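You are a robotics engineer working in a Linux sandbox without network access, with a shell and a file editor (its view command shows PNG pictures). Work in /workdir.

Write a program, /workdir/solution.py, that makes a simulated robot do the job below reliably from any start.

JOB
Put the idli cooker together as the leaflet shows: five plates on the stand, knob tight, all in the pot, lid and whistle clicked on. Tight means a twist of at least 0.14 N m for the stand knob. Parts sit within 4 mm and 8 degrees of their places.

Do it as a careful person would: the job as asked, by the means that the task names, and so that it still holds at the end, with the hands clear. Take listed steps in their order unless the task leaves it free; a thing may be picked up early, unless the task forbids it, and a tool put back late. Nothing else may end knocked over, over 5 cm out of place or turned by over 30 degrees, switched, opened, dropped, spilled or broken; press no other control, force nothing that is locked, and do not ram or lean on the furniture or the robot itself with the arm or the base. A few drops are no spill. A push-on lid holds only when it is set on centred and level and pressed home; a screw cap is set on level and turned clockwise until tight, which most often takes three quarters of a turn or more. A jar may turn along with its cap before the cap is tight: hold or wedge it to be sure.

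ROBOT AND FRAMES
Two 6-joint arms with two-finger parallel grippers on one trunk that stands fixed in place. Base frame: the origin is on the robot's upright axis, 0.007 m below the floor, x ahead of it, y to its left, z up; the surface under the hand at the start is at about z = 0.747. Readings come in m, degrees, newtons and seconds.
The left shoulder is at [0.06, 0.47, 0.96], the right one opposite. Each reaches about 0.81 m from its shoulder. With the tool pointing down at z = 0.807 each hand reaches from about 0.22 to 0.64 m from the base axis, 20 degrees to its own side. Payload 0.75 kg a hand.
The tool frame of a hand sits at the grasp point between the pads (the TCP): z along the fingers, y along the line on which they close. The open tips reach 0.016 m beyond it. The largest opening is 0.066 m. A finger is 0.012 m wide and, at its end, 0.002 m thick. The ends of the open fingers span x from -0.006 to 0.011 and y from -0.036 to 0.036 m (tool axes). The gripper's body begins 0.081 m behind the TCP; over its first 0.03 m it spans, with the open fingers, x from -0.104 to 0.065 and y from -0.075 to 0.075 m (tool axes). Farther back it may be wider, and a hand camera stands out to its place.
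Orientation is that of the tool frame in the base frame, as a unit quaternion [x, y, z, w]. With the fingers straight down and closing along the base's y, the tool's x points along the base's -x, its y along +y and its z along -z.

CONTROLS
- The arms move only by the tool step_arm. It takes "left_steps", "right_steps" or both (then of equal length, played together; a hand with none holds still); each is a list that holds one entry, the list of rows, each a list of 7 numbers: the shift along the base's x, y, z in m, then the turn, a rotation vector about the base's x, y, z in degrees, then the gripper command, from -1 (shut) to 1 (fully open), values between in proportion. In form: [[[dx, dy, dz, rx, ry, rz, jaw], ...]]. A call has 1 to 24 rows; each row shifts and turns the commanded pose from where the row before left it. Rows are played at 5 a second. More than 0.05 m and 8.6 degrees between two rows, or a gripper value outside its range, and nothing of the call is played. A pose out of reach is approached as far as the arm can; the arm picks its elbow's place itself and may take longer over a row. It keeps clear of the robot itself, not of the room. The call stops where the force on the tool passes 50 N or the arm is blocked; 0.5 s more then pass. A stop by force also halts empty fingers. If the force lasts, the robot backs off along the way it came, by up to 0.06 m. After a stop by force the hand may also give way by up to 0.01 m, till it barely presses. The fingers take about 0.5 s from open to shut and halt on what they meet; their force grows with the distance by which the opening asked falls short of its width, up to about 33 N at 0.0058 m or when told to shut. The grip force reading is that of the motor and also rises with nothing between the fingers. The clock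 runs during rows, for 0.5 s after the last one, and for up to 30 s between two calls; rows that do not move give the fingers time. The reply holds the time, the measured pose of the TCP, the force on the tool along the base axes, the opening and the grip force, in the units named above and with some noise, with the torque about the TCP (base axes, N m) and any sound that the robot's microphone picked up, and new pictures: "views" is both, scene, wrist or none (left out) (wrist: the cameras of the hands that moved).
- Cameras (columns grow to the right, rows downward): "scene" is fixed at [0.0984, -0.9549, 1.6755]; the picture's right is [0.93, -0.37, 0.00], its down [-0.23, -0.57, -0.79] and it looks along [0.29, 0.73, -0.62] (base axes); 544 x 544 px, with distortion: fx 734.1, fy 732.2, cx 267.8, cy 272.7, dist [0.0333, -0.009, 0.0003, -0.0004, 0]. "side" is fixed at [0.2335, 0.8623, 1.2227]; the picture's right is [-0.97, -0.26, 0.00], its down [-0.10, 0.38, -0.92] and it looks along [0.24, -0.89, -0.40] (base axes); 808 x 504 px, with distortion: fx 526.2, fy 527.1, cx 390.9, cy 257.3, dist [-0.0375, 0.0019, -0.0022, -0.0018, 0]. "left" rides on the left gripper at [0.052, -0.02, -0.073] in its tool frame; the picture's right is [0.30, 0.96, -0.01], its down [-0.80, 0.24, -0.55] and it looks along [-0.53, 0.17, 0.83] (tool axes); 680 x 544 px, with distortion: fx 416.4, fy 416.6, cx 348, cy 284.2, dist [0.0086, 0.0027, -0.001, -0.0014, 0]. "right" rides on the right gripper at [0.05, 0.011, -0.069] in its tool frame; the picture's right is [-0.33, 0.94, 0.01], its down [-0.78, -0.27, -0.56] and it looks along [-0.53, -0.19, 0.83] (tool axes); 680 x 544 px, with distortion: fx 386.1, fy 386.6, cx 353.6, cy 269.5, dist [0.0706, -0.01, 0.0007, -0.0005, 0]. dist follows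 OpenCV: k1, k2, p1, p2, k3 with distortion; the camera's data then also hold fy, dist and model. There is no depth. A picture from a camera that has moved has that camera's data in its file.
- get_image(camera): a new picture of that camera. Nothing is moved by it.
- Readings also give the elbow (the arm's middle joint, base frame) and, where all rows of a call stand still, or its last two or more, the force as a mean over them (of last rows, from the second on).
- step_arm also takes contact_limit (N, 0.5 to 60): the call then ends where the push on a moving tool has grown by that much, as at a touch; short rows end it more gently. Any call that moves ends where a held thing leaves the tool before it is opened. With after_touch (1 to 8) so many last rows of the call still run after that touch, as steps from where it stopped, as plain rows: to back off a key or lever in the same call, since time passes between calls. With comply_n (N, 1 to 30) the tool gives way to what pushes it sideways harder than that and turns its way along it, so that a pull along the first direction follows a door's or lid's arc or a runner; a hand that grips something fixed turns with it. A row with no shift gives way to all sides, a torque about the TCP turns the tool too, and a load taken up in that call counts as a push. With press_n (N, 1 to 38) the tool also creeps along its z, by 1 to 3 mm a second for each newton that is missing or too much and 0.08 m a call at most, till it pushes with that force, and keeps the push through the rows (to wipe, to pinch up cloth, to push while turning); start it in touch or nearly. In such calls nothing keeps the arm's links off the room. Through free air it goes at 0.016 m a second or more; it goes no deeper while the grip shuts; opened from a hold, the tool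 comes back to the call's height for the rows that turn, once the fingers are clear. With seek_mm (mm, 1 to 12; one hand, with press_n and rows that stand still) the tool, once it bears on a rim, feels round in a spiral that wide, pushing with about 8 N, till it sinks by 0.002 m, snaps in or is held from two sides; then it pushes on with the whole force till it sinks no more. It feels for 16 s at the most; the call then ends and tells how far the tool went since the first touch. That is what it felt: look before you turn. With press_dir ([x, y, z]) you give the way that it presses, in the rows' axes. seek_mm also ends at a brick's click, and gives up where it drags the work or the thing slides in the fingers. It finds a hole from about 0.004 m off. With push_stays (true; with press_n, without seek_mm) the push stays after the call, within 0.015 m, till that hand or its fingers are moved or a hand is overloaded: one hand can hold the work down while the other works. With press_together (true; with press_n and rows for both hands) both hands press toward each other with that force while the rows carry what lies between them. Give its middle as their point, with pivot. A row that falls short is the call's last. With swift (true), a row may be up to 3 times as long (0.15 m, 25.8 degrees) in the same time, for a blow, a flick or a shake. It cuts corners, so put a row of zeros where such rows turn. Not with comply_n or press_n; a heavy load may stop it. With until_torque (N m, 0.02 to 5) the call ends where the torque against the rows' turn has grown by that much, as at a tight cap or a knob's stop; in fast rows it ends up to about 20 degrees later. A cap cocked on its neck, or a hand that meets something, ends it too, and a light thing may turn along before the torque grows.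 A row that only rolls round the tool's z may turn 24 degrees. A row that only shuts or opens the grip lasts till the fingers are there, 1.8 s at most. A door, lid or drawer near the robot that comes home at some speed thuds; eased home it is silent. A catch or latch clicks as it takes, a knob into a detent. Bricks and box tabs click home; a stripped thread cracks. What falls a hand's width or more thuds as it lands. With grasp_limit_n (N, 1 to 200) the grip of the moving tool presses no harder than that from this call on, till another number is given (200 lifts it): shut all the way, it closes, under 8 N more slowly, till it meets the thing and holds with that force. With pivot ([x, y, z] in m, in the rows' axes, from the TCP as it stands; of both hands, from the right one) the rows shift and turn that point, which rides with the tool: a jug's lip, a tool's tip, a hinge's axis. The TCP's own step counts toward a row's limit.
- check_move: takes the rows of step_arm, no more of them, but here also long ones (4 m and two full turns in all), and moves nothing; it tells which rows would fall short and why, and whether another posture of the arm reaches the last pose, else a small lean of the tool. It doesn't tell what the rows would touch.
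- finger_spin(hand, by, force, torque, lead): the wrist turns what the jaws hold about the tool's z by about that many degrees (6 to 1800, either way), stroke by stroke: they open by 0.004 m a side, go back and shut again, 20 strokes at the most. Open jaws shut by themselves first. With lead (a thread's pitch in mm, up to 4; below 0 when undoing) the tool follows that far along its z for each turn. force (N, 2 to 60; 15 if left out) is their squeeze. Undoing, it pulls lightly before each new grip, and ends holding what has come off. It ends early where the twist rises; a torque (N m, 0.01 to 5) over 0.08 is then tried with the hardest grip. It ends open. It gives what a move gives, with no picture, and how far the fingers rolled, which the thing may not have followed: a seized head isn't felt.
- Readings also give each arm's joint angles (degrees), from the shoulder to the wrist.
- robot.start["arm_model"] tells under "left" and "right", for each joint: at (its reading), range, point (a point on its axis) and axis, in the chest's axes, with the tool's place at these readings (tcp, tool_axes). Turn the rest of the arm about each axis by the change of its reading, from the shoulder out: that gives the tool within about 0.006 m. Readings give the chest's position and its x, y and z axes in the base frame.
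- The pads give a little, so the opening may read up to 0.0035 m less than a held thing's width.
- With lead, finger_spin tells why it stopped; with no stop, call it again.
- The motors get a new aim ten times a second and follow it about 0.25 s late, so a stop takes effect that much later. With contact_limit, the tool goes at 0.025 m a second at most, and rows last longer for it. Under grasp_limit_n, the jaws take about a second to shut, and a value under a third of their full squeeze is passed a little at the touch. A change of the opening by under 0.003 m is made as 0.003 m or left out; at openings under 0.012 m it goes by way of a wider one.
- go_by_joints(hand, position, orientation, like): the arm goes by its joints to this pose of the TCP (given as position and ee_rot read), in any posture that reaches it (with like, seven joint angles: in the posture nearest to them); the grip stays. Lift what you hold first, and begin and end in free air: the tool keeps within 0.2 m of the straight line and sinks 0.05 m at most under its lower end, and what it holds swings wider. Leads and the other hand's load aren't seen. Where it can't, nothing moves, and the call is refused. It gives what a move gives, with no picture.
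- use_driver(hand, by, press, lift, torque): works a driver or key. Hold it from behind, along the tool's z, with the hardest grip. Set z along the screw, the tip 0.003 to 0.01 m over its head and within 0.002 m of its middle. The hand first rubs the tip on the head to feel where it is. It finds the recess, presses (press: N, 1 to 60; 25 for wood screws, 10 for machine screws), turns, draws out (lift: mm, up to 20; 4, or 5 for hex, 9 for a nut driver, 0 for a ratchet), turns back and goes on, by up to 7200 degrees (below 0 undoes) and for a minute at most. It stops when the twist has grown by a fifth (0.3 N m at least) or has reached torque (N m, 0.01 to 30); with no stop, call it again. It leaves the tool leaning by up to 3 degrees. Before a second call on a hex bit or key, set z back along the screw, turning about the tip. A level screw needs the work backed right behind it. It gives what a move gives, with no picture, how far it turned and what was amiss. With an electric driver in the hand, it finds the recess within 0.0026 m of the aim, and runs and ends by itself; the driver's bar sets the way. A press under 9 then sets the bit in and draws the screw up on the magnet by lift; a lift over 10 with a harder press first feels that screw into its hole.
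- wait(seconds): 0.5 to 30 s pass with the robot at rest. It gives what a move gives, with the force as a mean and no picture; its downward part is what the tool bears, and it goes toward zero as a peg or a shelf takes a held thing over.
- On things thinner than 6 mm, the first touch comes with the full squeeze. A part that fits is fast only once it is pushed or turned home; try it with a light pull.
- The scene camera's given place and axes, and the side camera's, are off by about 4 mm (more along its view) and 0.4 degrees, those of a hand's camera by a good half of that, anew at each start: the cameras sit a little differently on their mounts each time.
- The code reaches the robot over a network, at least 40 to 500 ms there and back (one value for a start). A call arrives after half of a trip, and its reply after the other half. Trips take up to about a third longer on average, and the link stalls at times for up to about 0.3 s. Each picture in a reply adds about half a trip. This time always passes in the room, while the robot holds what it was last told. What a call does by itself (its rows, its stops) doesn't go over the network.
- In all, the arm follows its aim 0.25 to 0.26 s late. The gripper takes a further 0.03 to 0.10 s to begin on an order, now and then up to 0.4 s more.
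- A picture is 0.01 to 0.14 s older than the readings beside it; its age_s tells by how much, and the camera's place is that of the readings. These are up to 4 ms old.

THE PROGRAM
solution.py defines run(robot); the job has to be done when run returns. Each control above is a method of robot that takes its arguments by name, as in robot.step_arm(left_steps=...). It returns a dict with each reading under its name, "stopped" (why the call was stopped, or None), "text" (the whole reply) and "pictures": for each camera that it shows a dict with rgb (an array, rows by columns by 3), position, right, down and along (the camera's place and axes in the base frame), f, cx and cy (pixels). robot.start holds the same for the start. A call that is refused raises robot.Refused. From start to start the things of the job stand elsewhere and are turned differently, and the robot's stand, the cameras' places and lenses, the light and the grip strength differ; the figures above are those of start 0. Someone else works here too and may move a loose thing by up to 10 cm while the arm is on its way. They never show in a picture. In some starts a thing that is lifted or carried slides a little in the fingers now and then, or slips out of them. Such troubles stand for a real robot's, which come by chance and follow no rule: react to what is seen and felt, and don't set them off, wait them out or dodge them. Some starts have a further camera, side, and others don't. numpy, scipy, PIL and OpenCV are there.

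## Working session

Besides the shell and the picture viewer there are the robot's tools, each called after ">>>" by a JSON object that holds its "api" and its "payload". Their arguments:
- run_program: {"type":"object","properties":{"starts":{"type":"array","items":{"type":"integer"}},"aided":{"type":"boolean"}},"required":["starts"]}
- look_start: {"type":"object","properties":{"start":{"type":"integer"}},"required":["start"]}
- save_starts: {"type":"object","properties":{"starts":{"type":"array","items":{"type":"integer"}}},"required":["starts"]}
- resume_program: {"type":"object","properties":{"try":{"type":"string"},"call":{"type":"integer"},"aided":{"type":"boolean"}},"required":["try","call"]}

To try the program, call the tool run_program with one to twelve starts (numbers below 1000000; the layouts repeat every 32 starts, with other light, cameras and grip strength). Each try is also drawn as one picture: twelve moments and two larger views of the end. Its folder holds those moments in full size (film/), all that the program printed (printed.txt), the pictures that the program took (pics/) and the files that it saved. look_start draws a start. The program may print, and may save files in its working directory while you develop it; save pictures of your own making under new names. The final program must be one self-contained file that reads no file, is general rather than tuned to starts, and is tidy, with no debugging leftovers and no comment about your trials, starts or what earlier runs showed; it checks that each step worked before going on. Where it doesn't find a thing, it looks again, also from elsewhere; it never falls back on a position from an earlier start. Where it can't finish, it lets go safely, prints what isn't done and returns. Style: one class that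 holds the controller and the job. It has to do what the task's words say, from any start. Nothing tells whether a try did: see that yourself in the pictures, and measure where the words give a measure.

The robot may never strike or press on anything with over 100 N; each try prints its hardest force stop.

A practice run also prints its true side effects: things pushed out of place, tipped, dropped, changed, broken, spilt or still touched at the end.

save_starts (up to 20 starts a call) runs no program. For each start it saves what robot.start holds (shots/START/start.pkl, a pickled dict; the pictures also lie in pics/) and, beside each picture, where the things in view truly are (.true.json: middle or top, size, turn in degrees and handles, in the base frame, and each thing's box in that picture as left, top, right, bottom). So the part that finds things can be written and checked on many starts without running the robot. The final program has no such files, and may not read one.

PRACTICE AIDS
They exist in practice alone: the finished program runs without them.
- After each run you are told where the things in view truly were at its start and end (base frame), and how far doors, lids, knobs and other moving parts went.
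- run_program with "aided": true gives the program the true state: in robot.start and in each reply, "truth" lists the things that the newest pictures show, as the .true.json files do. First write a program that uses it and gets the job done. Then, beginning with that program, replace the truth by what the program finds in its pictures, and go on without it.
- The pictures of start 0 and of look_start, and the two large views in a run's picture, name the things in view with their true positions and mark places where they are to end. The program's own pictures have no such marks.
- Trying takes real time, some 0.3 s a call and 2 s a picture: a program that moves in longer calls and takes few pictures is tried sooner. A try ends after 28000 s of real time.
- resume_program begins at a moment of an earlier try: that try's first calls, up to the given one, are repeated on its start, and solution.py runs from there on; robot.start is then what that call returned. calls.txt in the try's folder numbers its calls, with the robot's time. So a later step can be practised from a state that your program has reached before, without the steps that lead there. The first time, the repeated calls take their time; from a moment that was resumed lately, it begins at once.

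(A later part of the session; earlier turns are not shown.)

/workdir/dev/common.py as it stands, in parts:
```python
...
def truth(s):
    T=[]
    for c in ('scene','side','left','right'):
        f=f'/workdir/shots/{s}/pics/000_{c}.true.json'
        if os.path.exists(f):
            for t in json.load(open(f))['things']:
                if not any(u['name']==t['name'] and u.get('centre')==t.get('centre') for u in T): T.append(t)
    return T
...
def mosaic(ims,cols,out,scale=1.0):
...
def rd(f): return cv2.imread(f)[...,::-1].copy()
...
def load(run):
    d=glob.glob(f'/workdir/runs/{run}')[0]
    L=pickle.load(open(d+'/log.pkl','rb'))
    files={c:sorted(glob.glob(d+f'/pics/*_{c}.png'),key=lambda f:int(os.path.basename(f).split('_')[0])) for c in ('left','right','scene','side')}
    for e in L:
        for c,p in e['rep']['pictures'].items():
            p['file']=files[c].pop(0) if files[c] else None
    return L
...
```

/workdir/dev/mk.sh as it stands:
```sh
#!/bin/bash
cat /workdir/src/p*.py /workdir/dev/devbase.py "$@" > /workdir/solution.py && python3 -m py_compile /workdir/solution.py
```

View /workdir/start0/pics/000_scene.png

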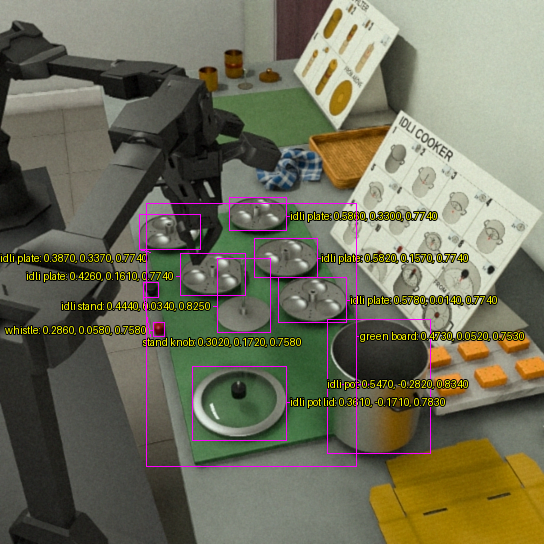

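```bash
cd /workdir/dev && python3 -c "
from common import *
for t in truth(0): print(json.dumps({k:v for k,v in t.items() if k not in ('box',)}))
print()
for s in range(32):
    T=truth(s)
    g=lambda n:[t for t in T if t['name']==n]
    f=lambda n:' '.join('(%.2f,%.2f)'%tuple(t['centre'][:2]) for t in g(n)) or '-'
    print(s,'S',f('idli stand'),'P',f('idli pot'),'L',f('idli pot lid'),'K',f('stand knob'),'W',f('whistle'),'|',f('idli plate'))
"; cat ../runs/007_start19/out.txt | head -50
```

```text
{"name": "idli pot", "centre": [0.547, -0.282, 0.834], "size": [0.197, 0.145, 0.151], "yaw": 88.0, "tilt": 0, "foot_top_z": [0.758, 0.909]}
{"name": "idli stand", "centre": [0.444, 0.034, 0.825], "size": [0.101, 0.101, 0.133], "yaw": 45.0, "tilt": 0, "foot_top_z": [0.758, 0.891]}
{"name": "idli plate", "centre": [0.426, 0.161, 0.774], "size": [0.129, 0.129, 0.03], "yaw": 85.0, "tilt": 0, "foot_top_z": [0.758, 0.789]}
{"name": "idli plate", "centre": [0.387, 0.337, 0.774], "size": [0.129, 0.129, 0.03], "yaw": 7.0, "tilt": 0, "foot_top_z": [0.758, 0.789]}
{"name": "idli plate", "centre": [0.582, 0.157, 0.774], "size": [0.129, 0.129, 0.03], "yaw": -161.0, "tilt": 0, "foot_top_z": [0.758, 0.789]}
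{"name": "idli plate", "centre": [0.586, 0.33, 0.774], "size": [0.129, 0.129, 0.03], "yaw": 87.0, "tilt": 0, "foot_top_z": [0.758, 0.789]}
{"name": "idli plate", "centre": [0.578, 0.014, 0.774], "size": [0.129, 0.129, 0.03], "yaw": 89.0, "tilt": 0, "foot_top_z": [0.758, 0.789]}
{"name": "stand knob", "centre": [0.302, 0.172, 0.758], "size": [0.027, 0.027, 0.022], "yaw": -81.0, "tilt": 0, "foot_top_z": [0.747, 0.77]}
{"name": "idli pot lid", "centre": [0.361, -0.171, 0.783], "size": [0.154, 0.154, 0.05], "yaw": -74.0, "tilt": 0, "foot_top_z": [0.758, 0.808], "handles": [[0.361, -0.171, 0.79]]}
{"name": "whistle", "centre": [0.286, 0.058, 0.758], "size": [0.018, 0.018, 0.021], "yaw": 129.0, "tilt": 0, "foot_top_z": [0.747, 0.768]}
{"name": "green board", "centre": [0.473, 0.052, 0.753], "size": [0.667, 0.349, 0.011], "yaw": -97.0, "tilt": 0, "foot_top_z": [0.747, 0.758]}

0 S (0.44,0.03) P (0.55,-0.28) L (0.36,-0.17) K (0.30,0.17) W (0.29,0.06) | (0.43,0.16) (0.39,0.34) (0.58,0.16) (0.59,0.33) (0.58,0.01)
1 S (0.46,0.08) P (0.62,-0.08) L (0.43,-0.20) K (0.34,0.09) W (0.32,0.05) | (0.42,0.19) (0.38,0.41) (0.56,0.24) (0.56,0.40) (0.63,0.09)
2 S (0.43,0.02) P (0.57,-0.19) L (0.40,-0.15) K (0.32,0.01) W (0.30,-0.04) | (0.36,0.12) (0.29,0.37) (0.52,0.16) (0.49,0.31) (0.56,-0.00)
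3 S (0.40,-0.02) P (0.54,-0.19) L (0.38,-0.27) K (0.28,-0.01) W (0.39,-0.09) | (0.35,0.12) (0.33,0.35) (0.51,0.14) (0.55,0.28) (0.56,-0.02)
4 S (0.42,-0.05) P (0.54,-0.23) L (0.33,-0.23) K (0.28,-0.07) W (0.32,0.01) | (0.40,0.10) (0.37,0.28) (0.56,0.12) (0.55,0.28) (0.55,-0.05)
5 S (0.38,0.15) P (0.55,-0.04) L (0.39,-0.06) K (0.29,0.12) W (0.34,0.07) | (0.33,0.28) (0.29,0.44) (0.50,0.32) (0.51,0.51) (0.55,0.14)
6 S (0.44,0.07) P (0.55,-0.11) L (0.38,-0.12) K (0.36,0.06) W (0.28,-0.01) | (0.37,0.20) (0.38,0.45) (0.55,0.22) (0.57,0.37) (0.57,0.07)
7 S (0.48,0.09) P (0.59,-0.09) L (0.36,-0.05) K (0.33,0.09) W (0.37,0.13) | (0.44,0.27) (0.42,0.44) (0.61,0.24) (0.62,0.42) (0.62,0.09)
8 S (0.40,0.07) P (0.55,-0.04) L (0.38,-0.09) K (0.29,0.14) W (0.28,0.07) | (0.33,0.25) (0.28,0.43) (0.51,0.27) (0.47,0.45) (0.55,0.12)
9 S (0.42,-0.02) P (0.53,-0.24) L (0.31,-0.24) K (0.29,0.03) W (0.36,0.23) | (0.37,0.11) (0.36,0.37) (0.52,0.17) (0.57,0.31) (0.56,-0.01)
10 S (0.37,0.09) P (0.53,-0.10) L (0.34,-0.12) K (0.28,0.12) W (0.27,0.05) | (0.37,0.22) (0.32,0.47) (0.51,0.27) (0.52,0.42) (0.56,0.07)
11 S (0.41,-0.11) P (0.57,-0.23) L (0.34,-0.28) K (0.30,0.05) W (0.33,-0.03) | (0.40,0.14) (0.43,0.30) (0.58,0.10) (0.61,0.26) (0.60,-0.05)
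12 S (0.43,-0.02) P (0.58,-0.21) L (0.39,-0.16) K (0.34,0.05) W (0.40,-0.30) | (0.42,0.13) (0.44,0.29) (0.58,0.12) (0.58,0.30) (0.59,-0.02)
13 S (0.47,0.10) P (0.60,-0.08) L (0.39,-0.12) K (0.33,0.29) W (0.38,0.13) | (0.42,0.30) (0.43,0.43) (0.59,0.28) (0.62,0.43) (0.60,0.12)
14 S (0.42,0.12) P (0.56,-0.05) L (0.35,-0.09) K (0.31,0.14) W (0.39,0.02) | (0.37,0.26) (0.33,0.41) (0.51,0.28) (0.48,0.45) (0.56,0.15)
15 S (0.45,0.12) P (0.59,-0.09) L (0.39,-0.13) K (0.47,0.01) W (0.36,0.04) | (0.39,0.24) (0.31,0.45) (0.53,0.26) (0.51,0.43) (0.57,0.12)
16 S (0.41,0.14) P (0.57,-0.05) L (0.37,-0.09) K (0.30,0.03) W (0.34,0.02) | (0.36,0.29) (0.30,0.43) (0.53,0.30) (0.52,0.44) (0.57,0.14)
17 S (0.41,0.01) P (0.57,-0.17) L (0.39,-0.18) K (0.41,-0.08) W (0.29,0.11) | (0.36,0.13) (0.34,0.33) (0.54,0.15) (0.54,0.29) (0.58,0.02)
18 S (0.44,0.12) P (0.61,-0.15) L (0.39,-0.10) K (0.31,0.00) W (0.42,0.01) | (0.41,0.25) (0.35,0.39) (0.57,0.24) (0.58,0.42) (0.58,0.10)
19 S (0.42,0.19) P (0.57,0.01) L (0.38,-0.10) K (0.27,0.31) W (0.37,0.13) | (0.39,0.35) (0.30,0.59) (0.54,0.37) (0.52,0.55) (0.56,0.23)
20 S (0.45,0.12) P (0.57,-0.20) L (0.38,-0.08) K (0.49,-0.06) W (0.31,0.12) | (0.42,0.27) (0.40,0.45) (0.57,0.24) (0.61,0.40) (0.57,0.09)
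21 S (0.44,0.03) P (0.60,-0.16) L (0.39,-0.27) K (0.34,0.07) W (0.37,-0.05) | (0.31,0.17) (0.35,0.35) (0.53,0.20) (0.52,0.36) (0.57,0.05)
22 S (0.45,0.14) P (0.59,-0.07) L (0.40,-0.09) K (0.32,0.03) W (0.37,0.02) | (0.37,0.28) (0.32,0.46) (0.56,0.28) (0.54,0.44) (0.62,0.12)
23 S (0.46,0.01) P (0.58,-0.21) L (0.39,-0.25) K (0.32,-0.02) W (0.32,0.13) | (0.40,0.17) (0.35,0.40) (0.57,0.20) (0.52,0.36) (0.57,0.05)
24 S (0.41,0.04) P (0.51,-0.15) L (0.33,-0.20) K (0.29,-0.08) W (0.39,-0.03) | (0.38,0.18) (0.32,0.40) (0.54,0.20) (0.53,0.36) (0.53,0.04)
25 S (0.45,0.07) P (0.57,-0.07) L (0.40,-0.07) K (0.31,0.18) W (0.30,0.09) | (0.42,0.24) (0.42,0.40) (0.58,0.23) (0.60,0.41) (0.61,0.07)
26 S (0.44,0.07) P (0.55,-0.08) L (0.38,-0.14) K (0.31,0.06) W (0.39,-0.02) | (0.35,0.22) (0.31,0.41) (0.52,0.26) (0.54,0.40) (0.57,0.12)
27 S (0.43,0.17) P (0.52,-0.02) L (0.34,-0.07) K (0.36,0.21) W (0.29,0.06) | (0.35,0.36) (0.36,0.54) (0.53,0.31) (0.57,0.45) (0.58,0.16)
28 S (0.41,0.18) P (0.54,-0.02) L (0.36,-0.06) K (0.28,0.10) W (0.31,0.03) | (0.33,0.31) (0.28,0.52) (0.51,0.30) (0.49,0.46) (0.55,0.16)
29 S (0.40,0.17) P (0.51,-0.03) L (0.35,-0.08) K (0.28,0.11) W (0.28,0.14) | (0.38,0.32) (0.36,0.54) (0.54,0.31) (0.57,0.49) (0.57,0.15)
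30 S (0.40,-0.09) P (0.55,-0.22) L (0.39,-0.27) K (0.36,0.01) W (0.34,-0.03) | (0.40,0.10) (0.38,0.31) (0.55,0.13) (0.57,0.30) (0.57,-0.01)
31 S (0.40,-0.09) P (0.56,-0.25) L (0.34,-0.30) K (0.34,-0.18) W (0.28,0.03) | (0.40,0.07) (0.36,0.29) (0.54,0.08) (0.57,0.22) (0.59,-0.07)
[3 t10] over left 0 1.0000 0.7550 [52.   8.6 95.6  0.8 76.4 -0.6]
[5 t13] over left 1 1.0000 0.7681 [35.6 29.3 65.   0.2 86.7 -0.5]
[7 t17] over left 2 1.0014 0.7682 [ 5.3  6.7 94.1 -0.9 79.8 -0.7]
[9 t21] over left 2 1.0084 0.7581 [  5.1 -33.9 132.5  -0.8  81.5  -1. ]
[11 t27] cal left 2 1.0235 0.7469 [ -31.9    1.8  124.5   -1.4   55.9 -136.1]
[13 t32] cal left 1 1.0171 0.7533 [ -28.2   27.3   96.2   24.    59.5 -102.8]
[15 t36] cal left 1 1.0184 0.7530 [ 14.3  42.7  53.3  -6.5 103.4 -18.9]
[17 t42] cal left 1 1.0189 0.7563 [ 18.8 -11.5 149.5   2.5  22.1  -5.6]
[19 t46] cal left 0 1.0189 0.7563 [29.2 43.  69.1 -3.3 69.7 54.2]
[21 t52] cal left 0 1.0189 0.7563 [ 14.8  16.9 117.8 -25.8  69.8 143.9]
[23 t56] cal left 1 1.0192 0.7566 [-15.5  20.  102.   17.4  47.3 123.6]
[25 t60] cal left 2 1.0188 0.7560 [ 16.   44.3  51.3   0.4  86.5 151.5]
[28 t70] close stand left 0 1.0188 0.7560 [ 36.1  16.2 103.4   0.9  60.8  -2.8]
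[30 t74] close stand left 1 1.0187 0.7559 [ 50.8  17.5 118.  -29.8  36.9  74.9]
[32 t79] close knob left 0 1.0187 0.7559 [ 36.    1.7 142.9   1.1  36.8  -5.1]
[34 t84] close knob left 0 1.0187 0.7559 [ 59.1   1.  155.1 -54.9  23.2 110.3]
[36 t89] close whistle left 1 1.0189 0.7559 [48.8 28.9 98.1 -1.  54.9 46.1]
[38 t92] close whistle left 1 1.0188 0.7559 [ 57.4  23.7 113.1 -30.1  34.8  72.1]
[42 t104] cal right 1 1.0188 0.7562 [ 61.4  52.9  48.4 -19.1  43.6  30.1]
[44 t108] cal right 2 1.0188 0.7556 [ 57.6  49.4  45.5  22.6  52.6 -31.5]
[46 t112] cal right 2 1.0188 0.7558 [ 61.1  48.8  52.2 -18.5  43.3  33.1]
[48 t116] cal right 1 1.0188 0.7557 [66.8 45.4 55.1  3.5 42.5 -0.3]
[50 t120] over right 0 1.0188 0.7557 [55.4 29.4 59.2  1.  93.3  2.3]
[52 t124] over right 0 1.0188 0.7557 [ 34.3  -6.8 108.3   2.   79.6  -0.5]
[54 t128] over right 0 1.0188 0.7557 [ 24.5  35.5  39.6   1.7 105.9   0.9]
[56 t131] over right 0 1.0188 0.7557 [38.4 34.3 45.6  2.3 91.5  0.7]
[59 t139] cal2 right 0 1.0188 0.7557 [ 52.1  29.   74.9  -0.9  77.6 135.3]
[61 t144] cal2 right 0 1.0188 0.7557 [ 63.3  24.5  94.3 -20.3  62.3  96.7]
[64 t152] cal2 right 0 1.0188 0.7557 [ 58.1  42.9  55.4 -13.1  95.7 -58.3]
[66 t157] cal2 right 0 1.0188 0.7557 [  44.3   46.9   45.6    6.    98.1 -142. ]
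[69 t165] close pot right 0 1.0188 0.7557 [41.  41.3 44.8  4.6 64.5 -1.4]
[71 t169] close pot right 0 1.0188 0.7557 [ 33.9  44.7  43.8  26.7  59.8 -38.6]
[73 t174] close lid right 0 1.0188 0.7557 [47.1 28.8 83.9  1.5 67.1  0.3]
[75 t178] close lid right 0 1.0188 0.7557 [ 39.3  27.6  99.8  24.6  44.7 -63. ]
```

```bash
cd /workdir/dev && ./mk.sh e4.py && echo ok
```

```text
ok
```

>>> {"api": "run_program", "payload": {"starts": [1,5,9,12,20,27,31,2], "aided": true}}

```text
start 1: the program ran to its end; ended at 171 s after 75 calls; force stops 0; side effects: none; picture: runs/008_start1/film.png
truly, at the start (base frame, m): idli pot middle [0.618, -0.084, 0.829], turned -83.0 degrees; idli stand middle [0.457, 0.078, 0.82], turned -51.0 degrees; idli plate middle [0.42, 0.194, 0.768], turned 83.0 degrees; idli plate middle [0.378, 0.413, 0.768], turned -56.0 degrees; idli plate middle [0.562, 0.244, 0.768], turned 166.0 degrees; idli plate middle [0.564, 0.403, 0.768], turned -140.0 degrees; idli plate middle [0.627, 0.091, 0.768], turned -128.0 degrees; stand knob middle [0.336, 0.089, 0.764], turned 64.0 degrees; idli pot lid middle [0.429, -0.195, 0.778], turned -84.0 degrees; whistle middle [0.324, 0.049, 0.763], turned 140.0 degrees; green board middle [0.502, 0.111, 0.746], turned -88.0 degrees
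truly, at the end (base frame, m): idli pot middle [0.618, -0.084, 0.829], turned -83.0 degrees; idli stand middle [0.457, 0.078, 0.82], turned -51.0 degrees; idli plate middle [0.42, 0.194, 0.768], turned 83.0 degrees; idli plate middle [0.378, 0.413, 0.768], turned -56.0 degrees; idli plate middle [0.562, 0.244, 0.768], turned 166.0 degrees; idli plate middle [0.564, 0.403, 0.768], turned -140.0 degrees; idli plate middle [0.627, 0.091, 0.768], turned -128.0 degrees; stand knob middle [0.336, 0.089, 0.764], turned 64.0 degrees; idli pot lid middle [0.429, -0.195, 0.778], turned -84.0 degrees; whistle middle [0.324, 0.049, 0.763], turned 140.0 degrees; yellow sweet box right front ear middle [0.594, -0.347, 0.742], turned to -0.0 degrees (shut 90.0, open 0.0); yellow sweet box right side middle [0.597, -0.449, 0.742], turned to 0.0 degrees (shut 90.0, open 0.0); yellow sweet box inner wall middle [0.706, -0.295, 0.742], turned to 0.0 degrees (shut 90.0, open 0.0); yellow sweet box front wall middle [0.708, -0.346, 0.742], turned to -0.0 degrees (shut 90.0, open 0.0); mango sweet middle [0.759, -0.187, 0.785], turned 91.0 degrees; mango sweet middle [0.761, -0.123, 0.798], turned 94.0 degrees
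truly, parts that move: yellow sweet box right side turns from 90 (shut) to 0 (open) degrees: 0 at the start, 0 to 0 on the way, 0 at the end; yellow sweet box right back ear turns from 90 (shut) to 0 (open) degrees: 0 at the start, 0 to 0 on the way, 0 at the end; yellow sweet box right front ear turns from 90 (shut) to 0 (open) degrees: -0 at the start, -0 to -0 on the way, -0 at the end; yellow sweet box inner wall turns from 90 (shut) to 0 (open) degrees: 0 at the start, 0 to 0 on the way, 0 at the end; yellow sweet box wall top turns from 90 (shut) to 0 (open) degrees: -0 at the start, -0 to -0 on the way, -0 at the end; yellow sweet box front wall turns from 90 (shut) to 0 (open) degrees: -0 at the start, -0 to -0 on the way, -0 at the end

start 5: the program ran to its end; ended at 187 s after 76 calls; force stops 0; side effects: none; picture: runs/008_start5/film.png
truly, at the start (base frame, m): idli pot middle [0.55, -0.039, 0.832], turned -90.0 degrees; idli stand middle [0.378, 0.148, 0.823], turned 61.0 degrees; idli plate middle [0.329, 0.276, 0.771], turned 59.0 degrees; idli plate middle [0.289, 0.438, 0.771], turned -29.0 degrees; idli plate middle [0.504, 0.323, 0.771], turned -143.0 degrees; idli plate middle [0.51, 0.509, 0.771], turned -86.0 degrees; idli plate middle [0.552, 0.141, 0.771], turned 109.0 degrees; stand knob middle [0.295, 0.125, 0.767], turned -158.0 degrees; idli pot lid middle [0.387, -0.057, 0.781], turned 84.0 degrees; whistle middle [0.344, 0.075, 0.767], turned 150.0 degrees; green board middle [0.434, 0.187, 0.75], turned -83.0 degrees; idli cooker leaflet middle [0.758, 0.267, 0.877], turned -90.0 degrees; yellow sweet box right front ear middle [0.562, -0.263, 0.746], turned to -0.0 degrees (shut 90.0, open 0.0);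 mango sweet middle [0.714, -0.09, 0.79], turned 96.0 degrees; mango sweet middle [0.712, -0.026, 0.79], turned 99.0 degrees; yellow sweet box inner wall middle [0.67, -0.202, 0.746], turned to 0.0 degrees (shut 90.0, open 0.0)
truly, at the end (base frame, m): idli pot middle [0.55, -0.039, 0.832], turned -90.0 degrees; idli stand middle [0.378, 0.148, 0.823], turned 61.0 degrees; idli plate middle [0.329, 0.276, 0.771], turned 59.0 degrees; idli plate middle [0.289, 0.438, 0.771], turned -29.0 degrees; idli plate middle [0.504, 0.323, 0.771], turned -143.0 degrees; idli plate middle [0.51, 0.509, 0.771], turned -86.0 degrees; idli plate middle [0.552, 0.141, 0.771], turned 109.0 degrees; stand knob middle [0.295, 0.125, 0.767], turned -158.0 degrees; idli pot lid middle [0.387, -0.057, 0.781], turned 84.0 degrees; whistle middle [0.344, 0.075, 0.767], turned 150.0 degrees; yellow sweet box right front ear middle [0.562, -0.263, 0.746], turned to -0.0 degrees (shut 90.0, open 0.0); green board middle [0.434, 0.187, 0.75], turned -83.0 degrees; yellow sweet box inner wall middle [0.67, -0.202, 0.746], turned to 0.0 degrees (shut 90.0, open 0.0); yellow sweet box wall top middle [0.673, -0.227, 0.746], turned to -0.0 degrees (shut 90.0, open 0.0); mango sweet middle [0.714, -0.09, 0.79], turned 96.0 degrees; mango sweet middle [0.712, -0.026, 0.79], turned 99.0 degrees
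truly, parts that move: yellow sweet box right front ear turns from 90 (shut) to 0 (open) degrees: -0 at the start, -0 to -0 on the way, -0 at the end; yellow sweet box inner wall turns from 90 (shut) to 0 (open) degrees: 0 at the start, 0 to 0 on the way, 0 at the end; yellow sweet box right back ear turns from 90 (shut) to 0 (open) degrees: 0 at the start, 0 to 0 on the way, 0 at the end; yellow sweet box right side turns from 90 (shut) to 0 (open) degrees: 0 at the start, 0 to 0 on the way, 0 at the end; yellow sweet box right lid wing turns from 90 (shut) to 0 (open) degrees: 0 at the start, 0 to 0 on the way, 0 at the end; yellow sweet box wall top turns from 90 (shut) to 0 (open) degrees: -0 at the start, -0 to -0 on the way, -0 at the end; yellow sweet box front wall turns from 90 (shut) to 0 (open) degrees: -0 at the start, -0 to -0 on the way, -0 at the end

start 9: the program ran to its end; ended at 177 s after 75 calls; force stops 0; side effects: none; picture: runs/008_start9/film.png
truly, at the start (base frame, m): idli pot middle [0.529, -0.241, 0.824], turned 70.0 degrees; idli stand middle [0.424, -0.021, 0.815], turned 164.0 degrees; idli plate middle [0.373, 0.111, 0.765], turned 92.0 degrees; idli plate middle [0.358, 0.374, 0.757], turned -60.0 degrees; idli plate middle [0.52, 0.175, 0.765], turned -86.0 degrees; idli plate middle [0.566, 0.309, 0.765], turned -91.0 degrees; idli plate middle [0.561, -0.005, 0.764], turned -139.0 degrees; stand knob middle [0.292, 0.027, 0.761], turned -77.0 degrees; idli pot lid middle [0.312, -0.241, 0.774], turned 150.0 degrees; whistle middle [0.357, 0.234, 0.76], turned 84.0 degrees; green board middle [0.456, 0.03, 0.743], turned -93.0 degrees
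truly, at the end (base frame, m): idli pot middle [0.529, -0.241, 0.824], turned 70.0 degrees; idli stand middle [0.424, -0.021, 0.815], turned 164.0 degrees; idli plate middle [0.373, 0.111, 0.765], turned 92.0 degrees; idli plate middle [0.358, 0.374, 0.757], turned -60.0 degrees; idli plate middle [0.52, 0.175, 0.765], turned -86.0 degrees; idli plate middle [0.566, 0.309, 0.765], turned -91.0 degrees; idli plate middle [0.561, -0.005, 0.764], turned -139.0 degrees; stand knob middle [0.292, 0.027, 0.761], turned -77.0 degrees; idli pot lid middle [0.312, -0.241, 0.774], turned 150.0 degrees; whistle middle [0.357, 0.234, 0.76], turned 84.0 degrees; yellow sweet box right front ear middle [0.505, -0.435, 0.739], turned to -0.0 degrees (shut 90.0, open 0.0); yellow sweet box right side middle [0.499, -0.537, 0.739], turned to 0.0 degrees (shut 90.0, open 0.0); green board middle [0.456, 0.03, 0.743], turned -93.0 degrees; yellow sweet box inner wall middle [0.621, -0.393, 0.739], turned to 0.0 degrees (shut 90.0, open 0.0); yellow sweet box wall top middle [0.62, -0.419, 0.739], turned to -0.0 degrees (shut 90.0, open 0.0); yellow sweet box front wall middle [0.618, -0.444, 0.739], turned to -0.0 degrees (shut 90.0, open 0.0)
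truly, parts that move: yellow sweet box right front ear turns from 90 (shut) to 0 (open) degrees: -0 at the start, -0 to -0 on the way, -0 at the end; yellow sweet box right side turns from 90 (shut) to 0 (open) degrees: 0 at the start, 0 to 0 on the way, 0 at the end; yellow sweet box right back ear turns from 90 (shut) to 0 (open) degrees: 0 at the start, 0 to 0 on the way, 0 at the end; yellow sweet box front wall turns from 90 (shut) to 0 (open) degrees: -0 at the start, -0 to -0 on the way, -0 at the end; yellow sweet box wall top turns from 90 (shut) to 0 (open) degrees: -0 at the start, -0 to -0 on the way, -0 at the end; yellow sweet box inner wall turns from 90 (shut) to 0 (open) degrees: 0 at the start, 0 to 0 on the way, 0 at the end

start 12: the program ran to its end; ended at 202 s after 75 calls; force stops 0; side effects: none; picture: runs/008_start12/film.png
truly, at the start (base frame, m): idli pot middle [0.577, -0.206, 0.831], turned -93.0 degrees; idli stand middle [0.426, -0.019, 0.821], turned -69.0 degrees; idli plate middle [0.42, 0.127, 0.769], turned -66.0 degrees; idli plate middle [0.437, 0.288, 0.769], turned -48.0 degrees; idli plate middle [0.579, 0.118, 0.769], turned 94.0 degrees; idli plate middle [0.58, 0.3, 0.769], turned -49.0 degrees; idli plate middle [0.591, -0.024, 0.769], turned -65.0 degrees; stand knob middle [0.344, 0.051, 0.765], turned -7.0 degrees; idli pot lid middle [0.389, -0.162, 0.779], turned 106.0 degrees; whistle middle [0.403, -0.301, 0.764], turned 174.0 degrees; green board middle [0.483, 0.024, 0.748], turned -95.0 degrees; yellow sweet box right front ear middle [0.528, -0.419, 0.743], turned to -0.0 degrees (shut 90.0, open 0.0); mango sweet middle [0.721, -0.215, 0.799], turned 87.0 degrees; mango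 sweet middle [0.711, -0.278, 0.787], turned 85.0 degrees; yellow sweet box inner wall middle [0.646, -0.379, 0.743], turned to 0.0 degrees (shut 90.0, open 0.0); yellow sweet box wall top middle [0.644, -0.404, 0.743], turned to -0.0 degrees (shut 90.0, open 0.0)
truly, at the end (base frame, m): idli pot middle [0.577, -0.206, 0.831], turned -93.0 degrees; idli stand middle [0.426, -0.019, 0.821], turned -69.0 degrees; idli plate middle [0.42, 0.127, 0.769], turned -66.0 degrees; idli plate middle [0.437, 0.288, 0.769], turned -48.0 degrees; idli plate middle [0.579, 0.118, 0.769], turned 94.0 degrees; idli plate middle [0.58, 0.3, 0.769], turned -49.0 degrees; idli plate middle [0.591, -0.024, 0.769], turned -65.0 degrees; stand knob middle [0.344, 0.051, 0.765], turned -7.0 degrees; idli pot lid middle [0.389, -0.162, 0.779], turned 106.0 degrees; whistle middle [0.403, -0.301, 0.764], turned 174.0 degrees; yellow sweet box right front ear middle [0.528, -0.419, 0.743], turned to -0.0 degrees (shut 90.0, open 0.0); yellow sweet box right side middle [0.52, -0.52, 0.743], turned to 0.0 degrees (shut 90.0, open 0.0); yellow sweet box inner wall middle [0.646, -0.379, 0.743], turned to 0.0 degrees (shut 90.0, open 0.0); yellow sweet box wall top middle [0.644, -0.404, 0.743], turned to -0.0 degrees (shut 90.0, open 0.0); yellow sweet box front wall middle [0.642, -0.43, 0.743], turned to -0.0 degrees (shut 90.0, open 0.0); yellow sweet box right back ear middle [0.512, -0.618, 0.743], turned to 0.0 degrees (shut 90.0, open 0.0)
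truly, parts that move: yellow sweet box right front ear turns from 90 (shut) to 0 (open) degrees: -0 at the start, -0 to -0 on the way, -0 at the end; yellow sweet box inner wall turns from 90 (shut) to 0 (open) degrees: 0 at the start, 0 to 0 on the way, 0 at the end; yellow sweet box wall top turns from 90 (shut) to 0 (open) degrees: -0 at the start, -0 to -0 on the way, -0 at the end; yellow sweet box right side turns from 90 (shut) to 0 (open) degrees: 0 at the start, 0 to 0 on the way, 0 at the end; yellow sweet box right back ear turns from 90 (shut) to 0 (open) degrees: 0 at the start, 0 to 0 on the way, 0 at the end; yellow sweet box front wall turns from 90 (shut) to 0 (open) degrees: -0 at the start, -0 to -0 on the way, -0 at the end

start 20: the program ran to its end; ended at 204 s after 76 calls; force stops 0; side effects: none; picture: runs/008_start20/film.png
truly, at the start (base frame, m): idli pot middle [0.566, -0.198, 0.823], turned -97.0 degrees; idli stand middle [0.447, 0.116, 0.814], turned 59.0 degrees; idli plate middle [0.422, 0.265, 0.762], turned 78.0 degrees; idli plate middle [0.403, 0.446, 0.762], turned 136.0 degrees; idli plate middle [0.57, 0.24, 0.762], turned 170.0 degrees; idli plate middle [0.612, 0.395, 0.762], turned -154.0 degrees; idli plate middle [0.574, 0.087, 0.762], turned -143.0 degrees; stand knob middle [0.486, -0.063, 0.758], turned -20.0 degrees; idli pot lid middle [0.38, -0.081, 0.772], turned 72.0 degrees; whistle middle [0.309, 0.117, 0.757], turned -79.0 degrees; green board middle [0.491, 0.133, 0.741], turned -96.0 degrees
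truly, at the end (base frame, m): idli pot middle [0.566, -0.198, 0.823], turned -97.0 degrees; idli stand middle [0.447, 0.116, 0.814], turned 59.0 degrees; idli plate middle [0.422, 0.265, 0.762], turned 78.0 degrees; idli plate middle [0.403, 0.446, 0.762], turned 136.0 degrees; idli plate middle [0.57, 0.24, 0.762], turned 170.0 degrees; idli plate middle [0.612, 0.395, 0.762], turned -154.0 degrees; idli plate middle [0.574, 0.087, 0.762], turned -143.0 degrees; stand knob middle [0.486, -0.063, 0.758], turned -20.0 degrees; idli pot lid middle [0.38, -0.081, 0.772], turned 72.0 degrees; whistle middle [0.309, 0.117, 0.757], turned -79.0 degrees; green board middle [0.491, 0.133, 0.741], turned -96.0 degrees; yellow sweet box inner wall middle [0.639, -0.296, 0.736], turned to 0.0 degrees (shut 90.0, open 0.0); mango sweet middle [0.706, -0.197, 0.779], turned 84.0 degrees; mango sweet middle [0.72, -0.141, 0.779], turned 85.0 degrees; yellow sweet box front wall middle [0.634, -0.347, 0.736], turned to -0.0 degrees (shut 90.0, open 0.0); yellow sweet box right side middle [0.511, -0.435, 0.736], turned to 0.0 degrees (shut 90.0, open 0.0)
truly, parts that move: yellow sweet box right side turns from 90 (shut) to 0 (open) degrees: 0 at the start, 0 to 0 on the way, 0 at the end; yellow sweet box right back ear turns from 90 (shut) to 0 (open) degrees: 0 at the start, 0 to 0 on the way, 0 at the end; yellow sweet box right front ear turns from 90 (shut) to 0 (open) degrees: -0 at the start, -0 to -0 on the way, -0 at the end; yellow sweet box right lid wing turns from 90 (shut) to 0 (open) degrees: 0 at the start, 0 to 0 on the way, 0 at the end; yellow sweet box back wall turns from 90 (shut) to 0 (open) degrees: -0 at the start, -0 to -0 on the way, -0 at the end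; yellow sweet box inner wall turns from 90 (shut) to 0 (open) degrees: 0 at the start, 0 to 0 on the way, 0 at the end; yellow sweet box front wall turns from 90 (shut) to 0 (open) degrees: -0 at the start, -0 to -0 on the way, -0 at the end; yellow sweet box wall top turns from 90 (shut) to 0 (open) degrees: -0 at the start, -0 to -0 on the way, -0 at the end

start 27: the program ran to its end; ended at 179 s after 77 calls; force stops 0; side effects: none; picture: runs/008_start27/film.png
truly, at the start (base frame, m): idli pot middle [0.519, -0.022, 0.826], turned -98.0 degrees; idli stand middle [0.43, 0.172, 0.817], turned -52.0 degrees; idli plate middle [0.352, 0.365, 0.764], turned 9.0 degrees; idli plate middle [0.365, 0.544, 0.757], turned 56.0 degrees; idli plate middle [0.531, 0.307, 0.764], turned 82.0 degrees; idli plate middle [0.572, 0.449, 0.764], turned 67.0 degrees; idli plate middle [0.58, 0.164, 0.764], turned 25.0 degrees; stand knob middle [0.358, 0.206, 0.759], turned 89.0 degrees; idli pot lid middle [0.343, -0.071, 0.774], turned -126.0 degrees; whistle middle [0.295, 0.058, 0.759], turned -17.0 degrees; green board middle [0.464, 0.201, 0.742], turned -93.0 degrees; yellow sweet box right front ear middle [0.514, -0.264, 0.738], turned to -0.0 degrees (shut 90.0, open 0.0)
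truly, at the end (base frame, m): idli pot middle [0.519, -0.022, 0.826], turned -98.0 degrees; idli stand middle [0.43, 0.172, 0.817], turned -52.0 degrees; idli plate middle [0.352, 0.365, 0.764], turned 9.0 degrees; idli plate middle [0.365, 0.544, 0.757], turned 56.0 degrees; idli plate middle [0.531, 0.307, 0.764], turned 82.0 degrees; idli plate middle [0.572, 0.449, 0.764], turned 67.0 degrees; idli plate middle [0.58, 0.164, 0.764], turned 25.0 degrees; stand knob middle [0.358, 0.206, 0.759], turned 89.0 degrees; idli pot lid middle [0.343, -0.071, 0.774], turned -126.0 degrees; whistle middle [0.295, 0.058, 0.759], turned -17.0 degrees; yellow sweet box right front ear middle [0.514, -0.264, 0.738], turned to -0.0 degrees (shut 90.0, open 0.0); yellow sweet box right side middle [0.509, -0.366, 0.738], turned to 0.0 degrees (shut 90.0, open 0.0); yellow sweet box inner wall middle [0.631, -0.222, 0.738], turned to 0.0 degrees (shut 90.0, open 0.0); yellow sweet box wall top middle [0.629, -0.247, 0.738], turned to -0.0 degrees (shut 90.0, open 0.0); yellow sweet box front wall middle [0.628, -0.273, 0.738], turned to -0.0 degrees (shut 90.0, open 0.0); mango sweet middle [0.693, -0.119, 0.781], turned 86.0 degrees
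truly, parts that move: yellow sweet box right front ear turns from 90 (shut) to 0 (open) degrees: -0 at the start, -0 to -0 on the way, -0 at the end; yellow sweet box right back ear turns from 90 (shut) to 0 (open) degrees: 0 at the start, 0 to 0 on the way, 0 at the end; yellow sweet box right side turns from 90 (shut) to 0 (open) degrees: 0 at the start, 0 to 0 on the way, 0 at the end; yellow sweet box right lid wing turns from 90 (shut) to 0 (open) degrees: 0 at the start, 0 to 0 on the way, 0 at the end; yellow sweet box back wall turns from 90 (shut) to 0 (open) degrees: -0 at the start, -0 to -0 on the way, -0 at the end; yellow sweet box inner wall turns from 90 (shut) to 0 (open) degrees: 0 at the start, 0 to 0 on the way, 0 at the end; yellow sweet box wall top turns from 90 (shut) to 0 (open) degrees: -0 at the start, -0 to -0 on the way, -0 at the end; yellow sweet box front wall turns from 90 (shut) to 0 (open) degrees: -0 at the start, -0 to -0 on the way, -0 at the end

start 31: the program ran to its end; ended at 178 s after 75 calls; force stops 0; side effects: none; picture: runs/008_start31/film.png
truly, at the start (base frame, m): idli pot middle [0.562, -0.246, 0.821], turned -88.0 degrees; idli stand middle [0.403, -0.085, 0.812], turned 84.0 degrees; idli plate middle [0.4, 0.072, 0.76], turned -29.0 degrees; idli plate middle [0.359, 0.294, 0.757], turned -95.0 degrees; idli plate middle [0.542, 0.082, 0.76], turned -37.0 degrees; idli plate middle [0.57, 0.224, 0.76], turned -133.0 degrees; idli plate middle [0.587, -0.071, 0.76], turned -125.0 degrees; stand knob middle [0.345, -0.181, 0.756], turned -83.0 degrees; idli pot lid middle [0.345, -0.303, 0.77], turned -91.0 degrees; whistle middle [0.277, 0.03, 0.744], turned 85.0 degrees;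 green board middle [0.465, -0.031, 0.739], turned -92.0 degrees
truly, at the end (base frame, m): idli pot middle [0.562, -0.246, 0.821], turned -88.0 degrees; idli stand middle [0.403, -0.085, 0.812], turned 84.0 degrees; idli plate middle [0.4, 0.072, 0.76], turned -29.0 degrees; idli plate middle [0.359, 0.294, 0.757], turned -95.0 degrees; idli plate middle [0.542, 0.082, 0.76], turned -37.0 degrees; idli plate middle [0.57, 0.224, 0.76], turned -133.0 degrees; idli plate middle [0.587, -0.071, 0.76], turned -125.0 degrees; stand knob middle [0.345, -0.181, 0.756], turned -83.0 degrees; idli pot lid middle [0.345, -0.303, 0.77], turned -91.0 degrees; whistle middle [0.277, 0.03, 0.744], turned 85.0 degrees; yellow sweet box right front ear middle [0.524, -0.495, 0.734], turned to -0.0 degrees (shut 90.0, open 0.0); yellow sweet box right side middle [0.52, -0.597, 0.734], turned to 0.0 degrees (shut 90.0, open 0.0); yellow sweet box inner wall middle [0.639, -0.451, 0.734], turned to 0.0 degrees (shut 90.0, open 0.0); green board middle [0.465, -0.031, 0.739], turned -92.0 degrees; yellow sweet box wall top middle [0.639, -0.476, 0.734], turned to -0.0 degrees (shut 90.0, open 0.0); yellow sweet box front wall middle [0.638, -0.502, 0.734], turned to -0.0 degrees (shut 90.0, open 0.0)
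truly, parts that move: yellow sweet box right front ear turns from 90 (shut) to 0 (open) degrees: -0 at the start, -0 to -0 on the way, -0 at the end; yellow sweet box right side turns from 90 (shut) to 0 (open) degrees: 0 at the start, 0 to 0 on the way, 0 at the end; yellow sweet box right back ear turns from 90 (shut) to 0 (open) degrees: 0 at the start, 0 to 0 on the way, 0 at the end; yellow sweet box wall top turns from 90 (shut) to 0 (open) degrees: -0 at the start, -0 to -0 on the way, -0 at the end; yellow sweet box inner wall turns from 90 (shut) to 0 (open) degrees: 0 at the start, 0 to 0 on the way, 0 at the end; yellow sweet box front wall turns from 90 (shut) to 0 (open) degrees: -0 at the start, -0 to -0 on the way, -0 at the end

start 2: the program ran to its end; ended at 208 s after 76 calls; force stops 0; side effects: none; picture: runs/008_start2/film.png
truly, at the start (base frame, m): idli pot middle [0.573, -0.187, 0.821], turned -73.0 degrees; idli stand middle [0.429, 0.022, 0.812], turned -85.0 degrees; idli plate middle [0.359, 0.121, 0.76], turned 114.0 degrees; idli plate middle [0.294, 0.367, 0.757], turned -151.0 degrees; idli plate middle [0.524, 0.163, 0.76], turned 179.0 degrees; idli plate middle [0.494, 0.313, 0.76], turned -170.0 degrees; idli plate middle [0.565, -0.004, 0.76], turned -97.0 degrees; stand knob middle [0.323, 0.012, 0.756], turned 64.0 degrees; idli pot lid middle [0.397, -0.152, 0.77], turned 60.0 degrees; whistle middle [0.301, -0.041, 0.755], turned 135.0 degrees; green board middle [0.445, 0.044, 0.738], turned -83.0 degrees
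truly, at the end (base frame, m): idli pot middle [0.573, -0.187, 0.821], turned -73.0 degrees; idli stand middle [0.429, 0.022, 0.812], turned -85.0 degrees; idli plate middle [0.359, 0.121, 0.76], turned 114.0 degrees; idli plate middle [0.294, 0.367, 0.757], turned -151.0 degrees; idli plate middle [0.524, 0.163, 0.76], turned 179.0 degrees; idli plate middle [0.494, 0.313, 0.76], turned -170.0 degrees; idli plate middle [0.565, -0.004, 0.76], turned -97.0 degrees; stand knob middle [0.323, 0.012, 0.756], turned 64.0 degrees; idli pot lid middle [0.397, -0.152, 0.77], turned 60.0 degrees; whistle middle [0.301, -0.041, 0.755], turned 135.0 degrees; green board middle [0.445, 0.044, 0.738], turned -83.0 degrees; napkin middle [0.585, 0.557, 0.747], its own corners [[0.567, 0.505, 0.733], [0.518, 0.594, 0.756], [0.533, 0.582, 0.747], [0.659, 0.5, 0.733]], 29% lying open; mango sweet middle [0.724, -0.168, 0.777], turned 99.0 degrees; yellow sweet box right front ear middle [0.575, -0.405, 0.734], turned to -0.0 degrees (shut 90.0, open 0.0); mango sweet middle [0.727, -0.232, 0.777], turned 96.0 degrees
truly, parts that move: yellow sweet box right front ear turns from 90 (shut) to 0 (open) degrees: -0 at the start, -0 to -0 on the way, -0 at the end; yellow sweet box right side turns from 90 (shut) to 0 (open) degrees: 0 at the start, 0 to 0 on the way, 0 at the end; yellow sweet box right back ear turns from 90 (shut) to 0 (open) degrees: 0 at the start, 0 to 0 on the way, 0 at the end; yellow sweet box inner wall turns from 90 (shut) to 0 (open) degrees: 0 at the start, 0 to 0 on the way, 0 at the end; yellow sweet box wall top turns from 90 (shut) to 0 (open) degrees: -0 at the start, -0 to -0 on the way, -0 at the end; yellow sweet box front wall turns from 90 (shut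) to 0 (open) degrees: -0 at the start, -0 to -0 on the way, -0 at the end
```

```bash
cd /workdir/dev && grep -h "no view\|STOP\|!!\|Trace" ../runs/008*/out.txt | head; cat > v1.py <<'E'
import sys
from common import *
tag=sys.argv[1]; runs=sys.argv[2].split(','); cols=int(sys.argv[3]); sc=float(sys.argv[4]); sel=eval(sys.argv[5]) if len(sys.argv)>5 else slice(None)
ims=[]
for r in runs:
    L=load(r)
    x=[rd(p['file']) for e in L if e['tag']==tag for c,p in e['rep']['pictures'].items() if c in('left','right')]
    ims+=x[sel]
mosaic(ims,cols,'m0.png',sc)
E
python3 v1.py over 008_start27,008_start2 4 0.55
```

```text
(no output)
```

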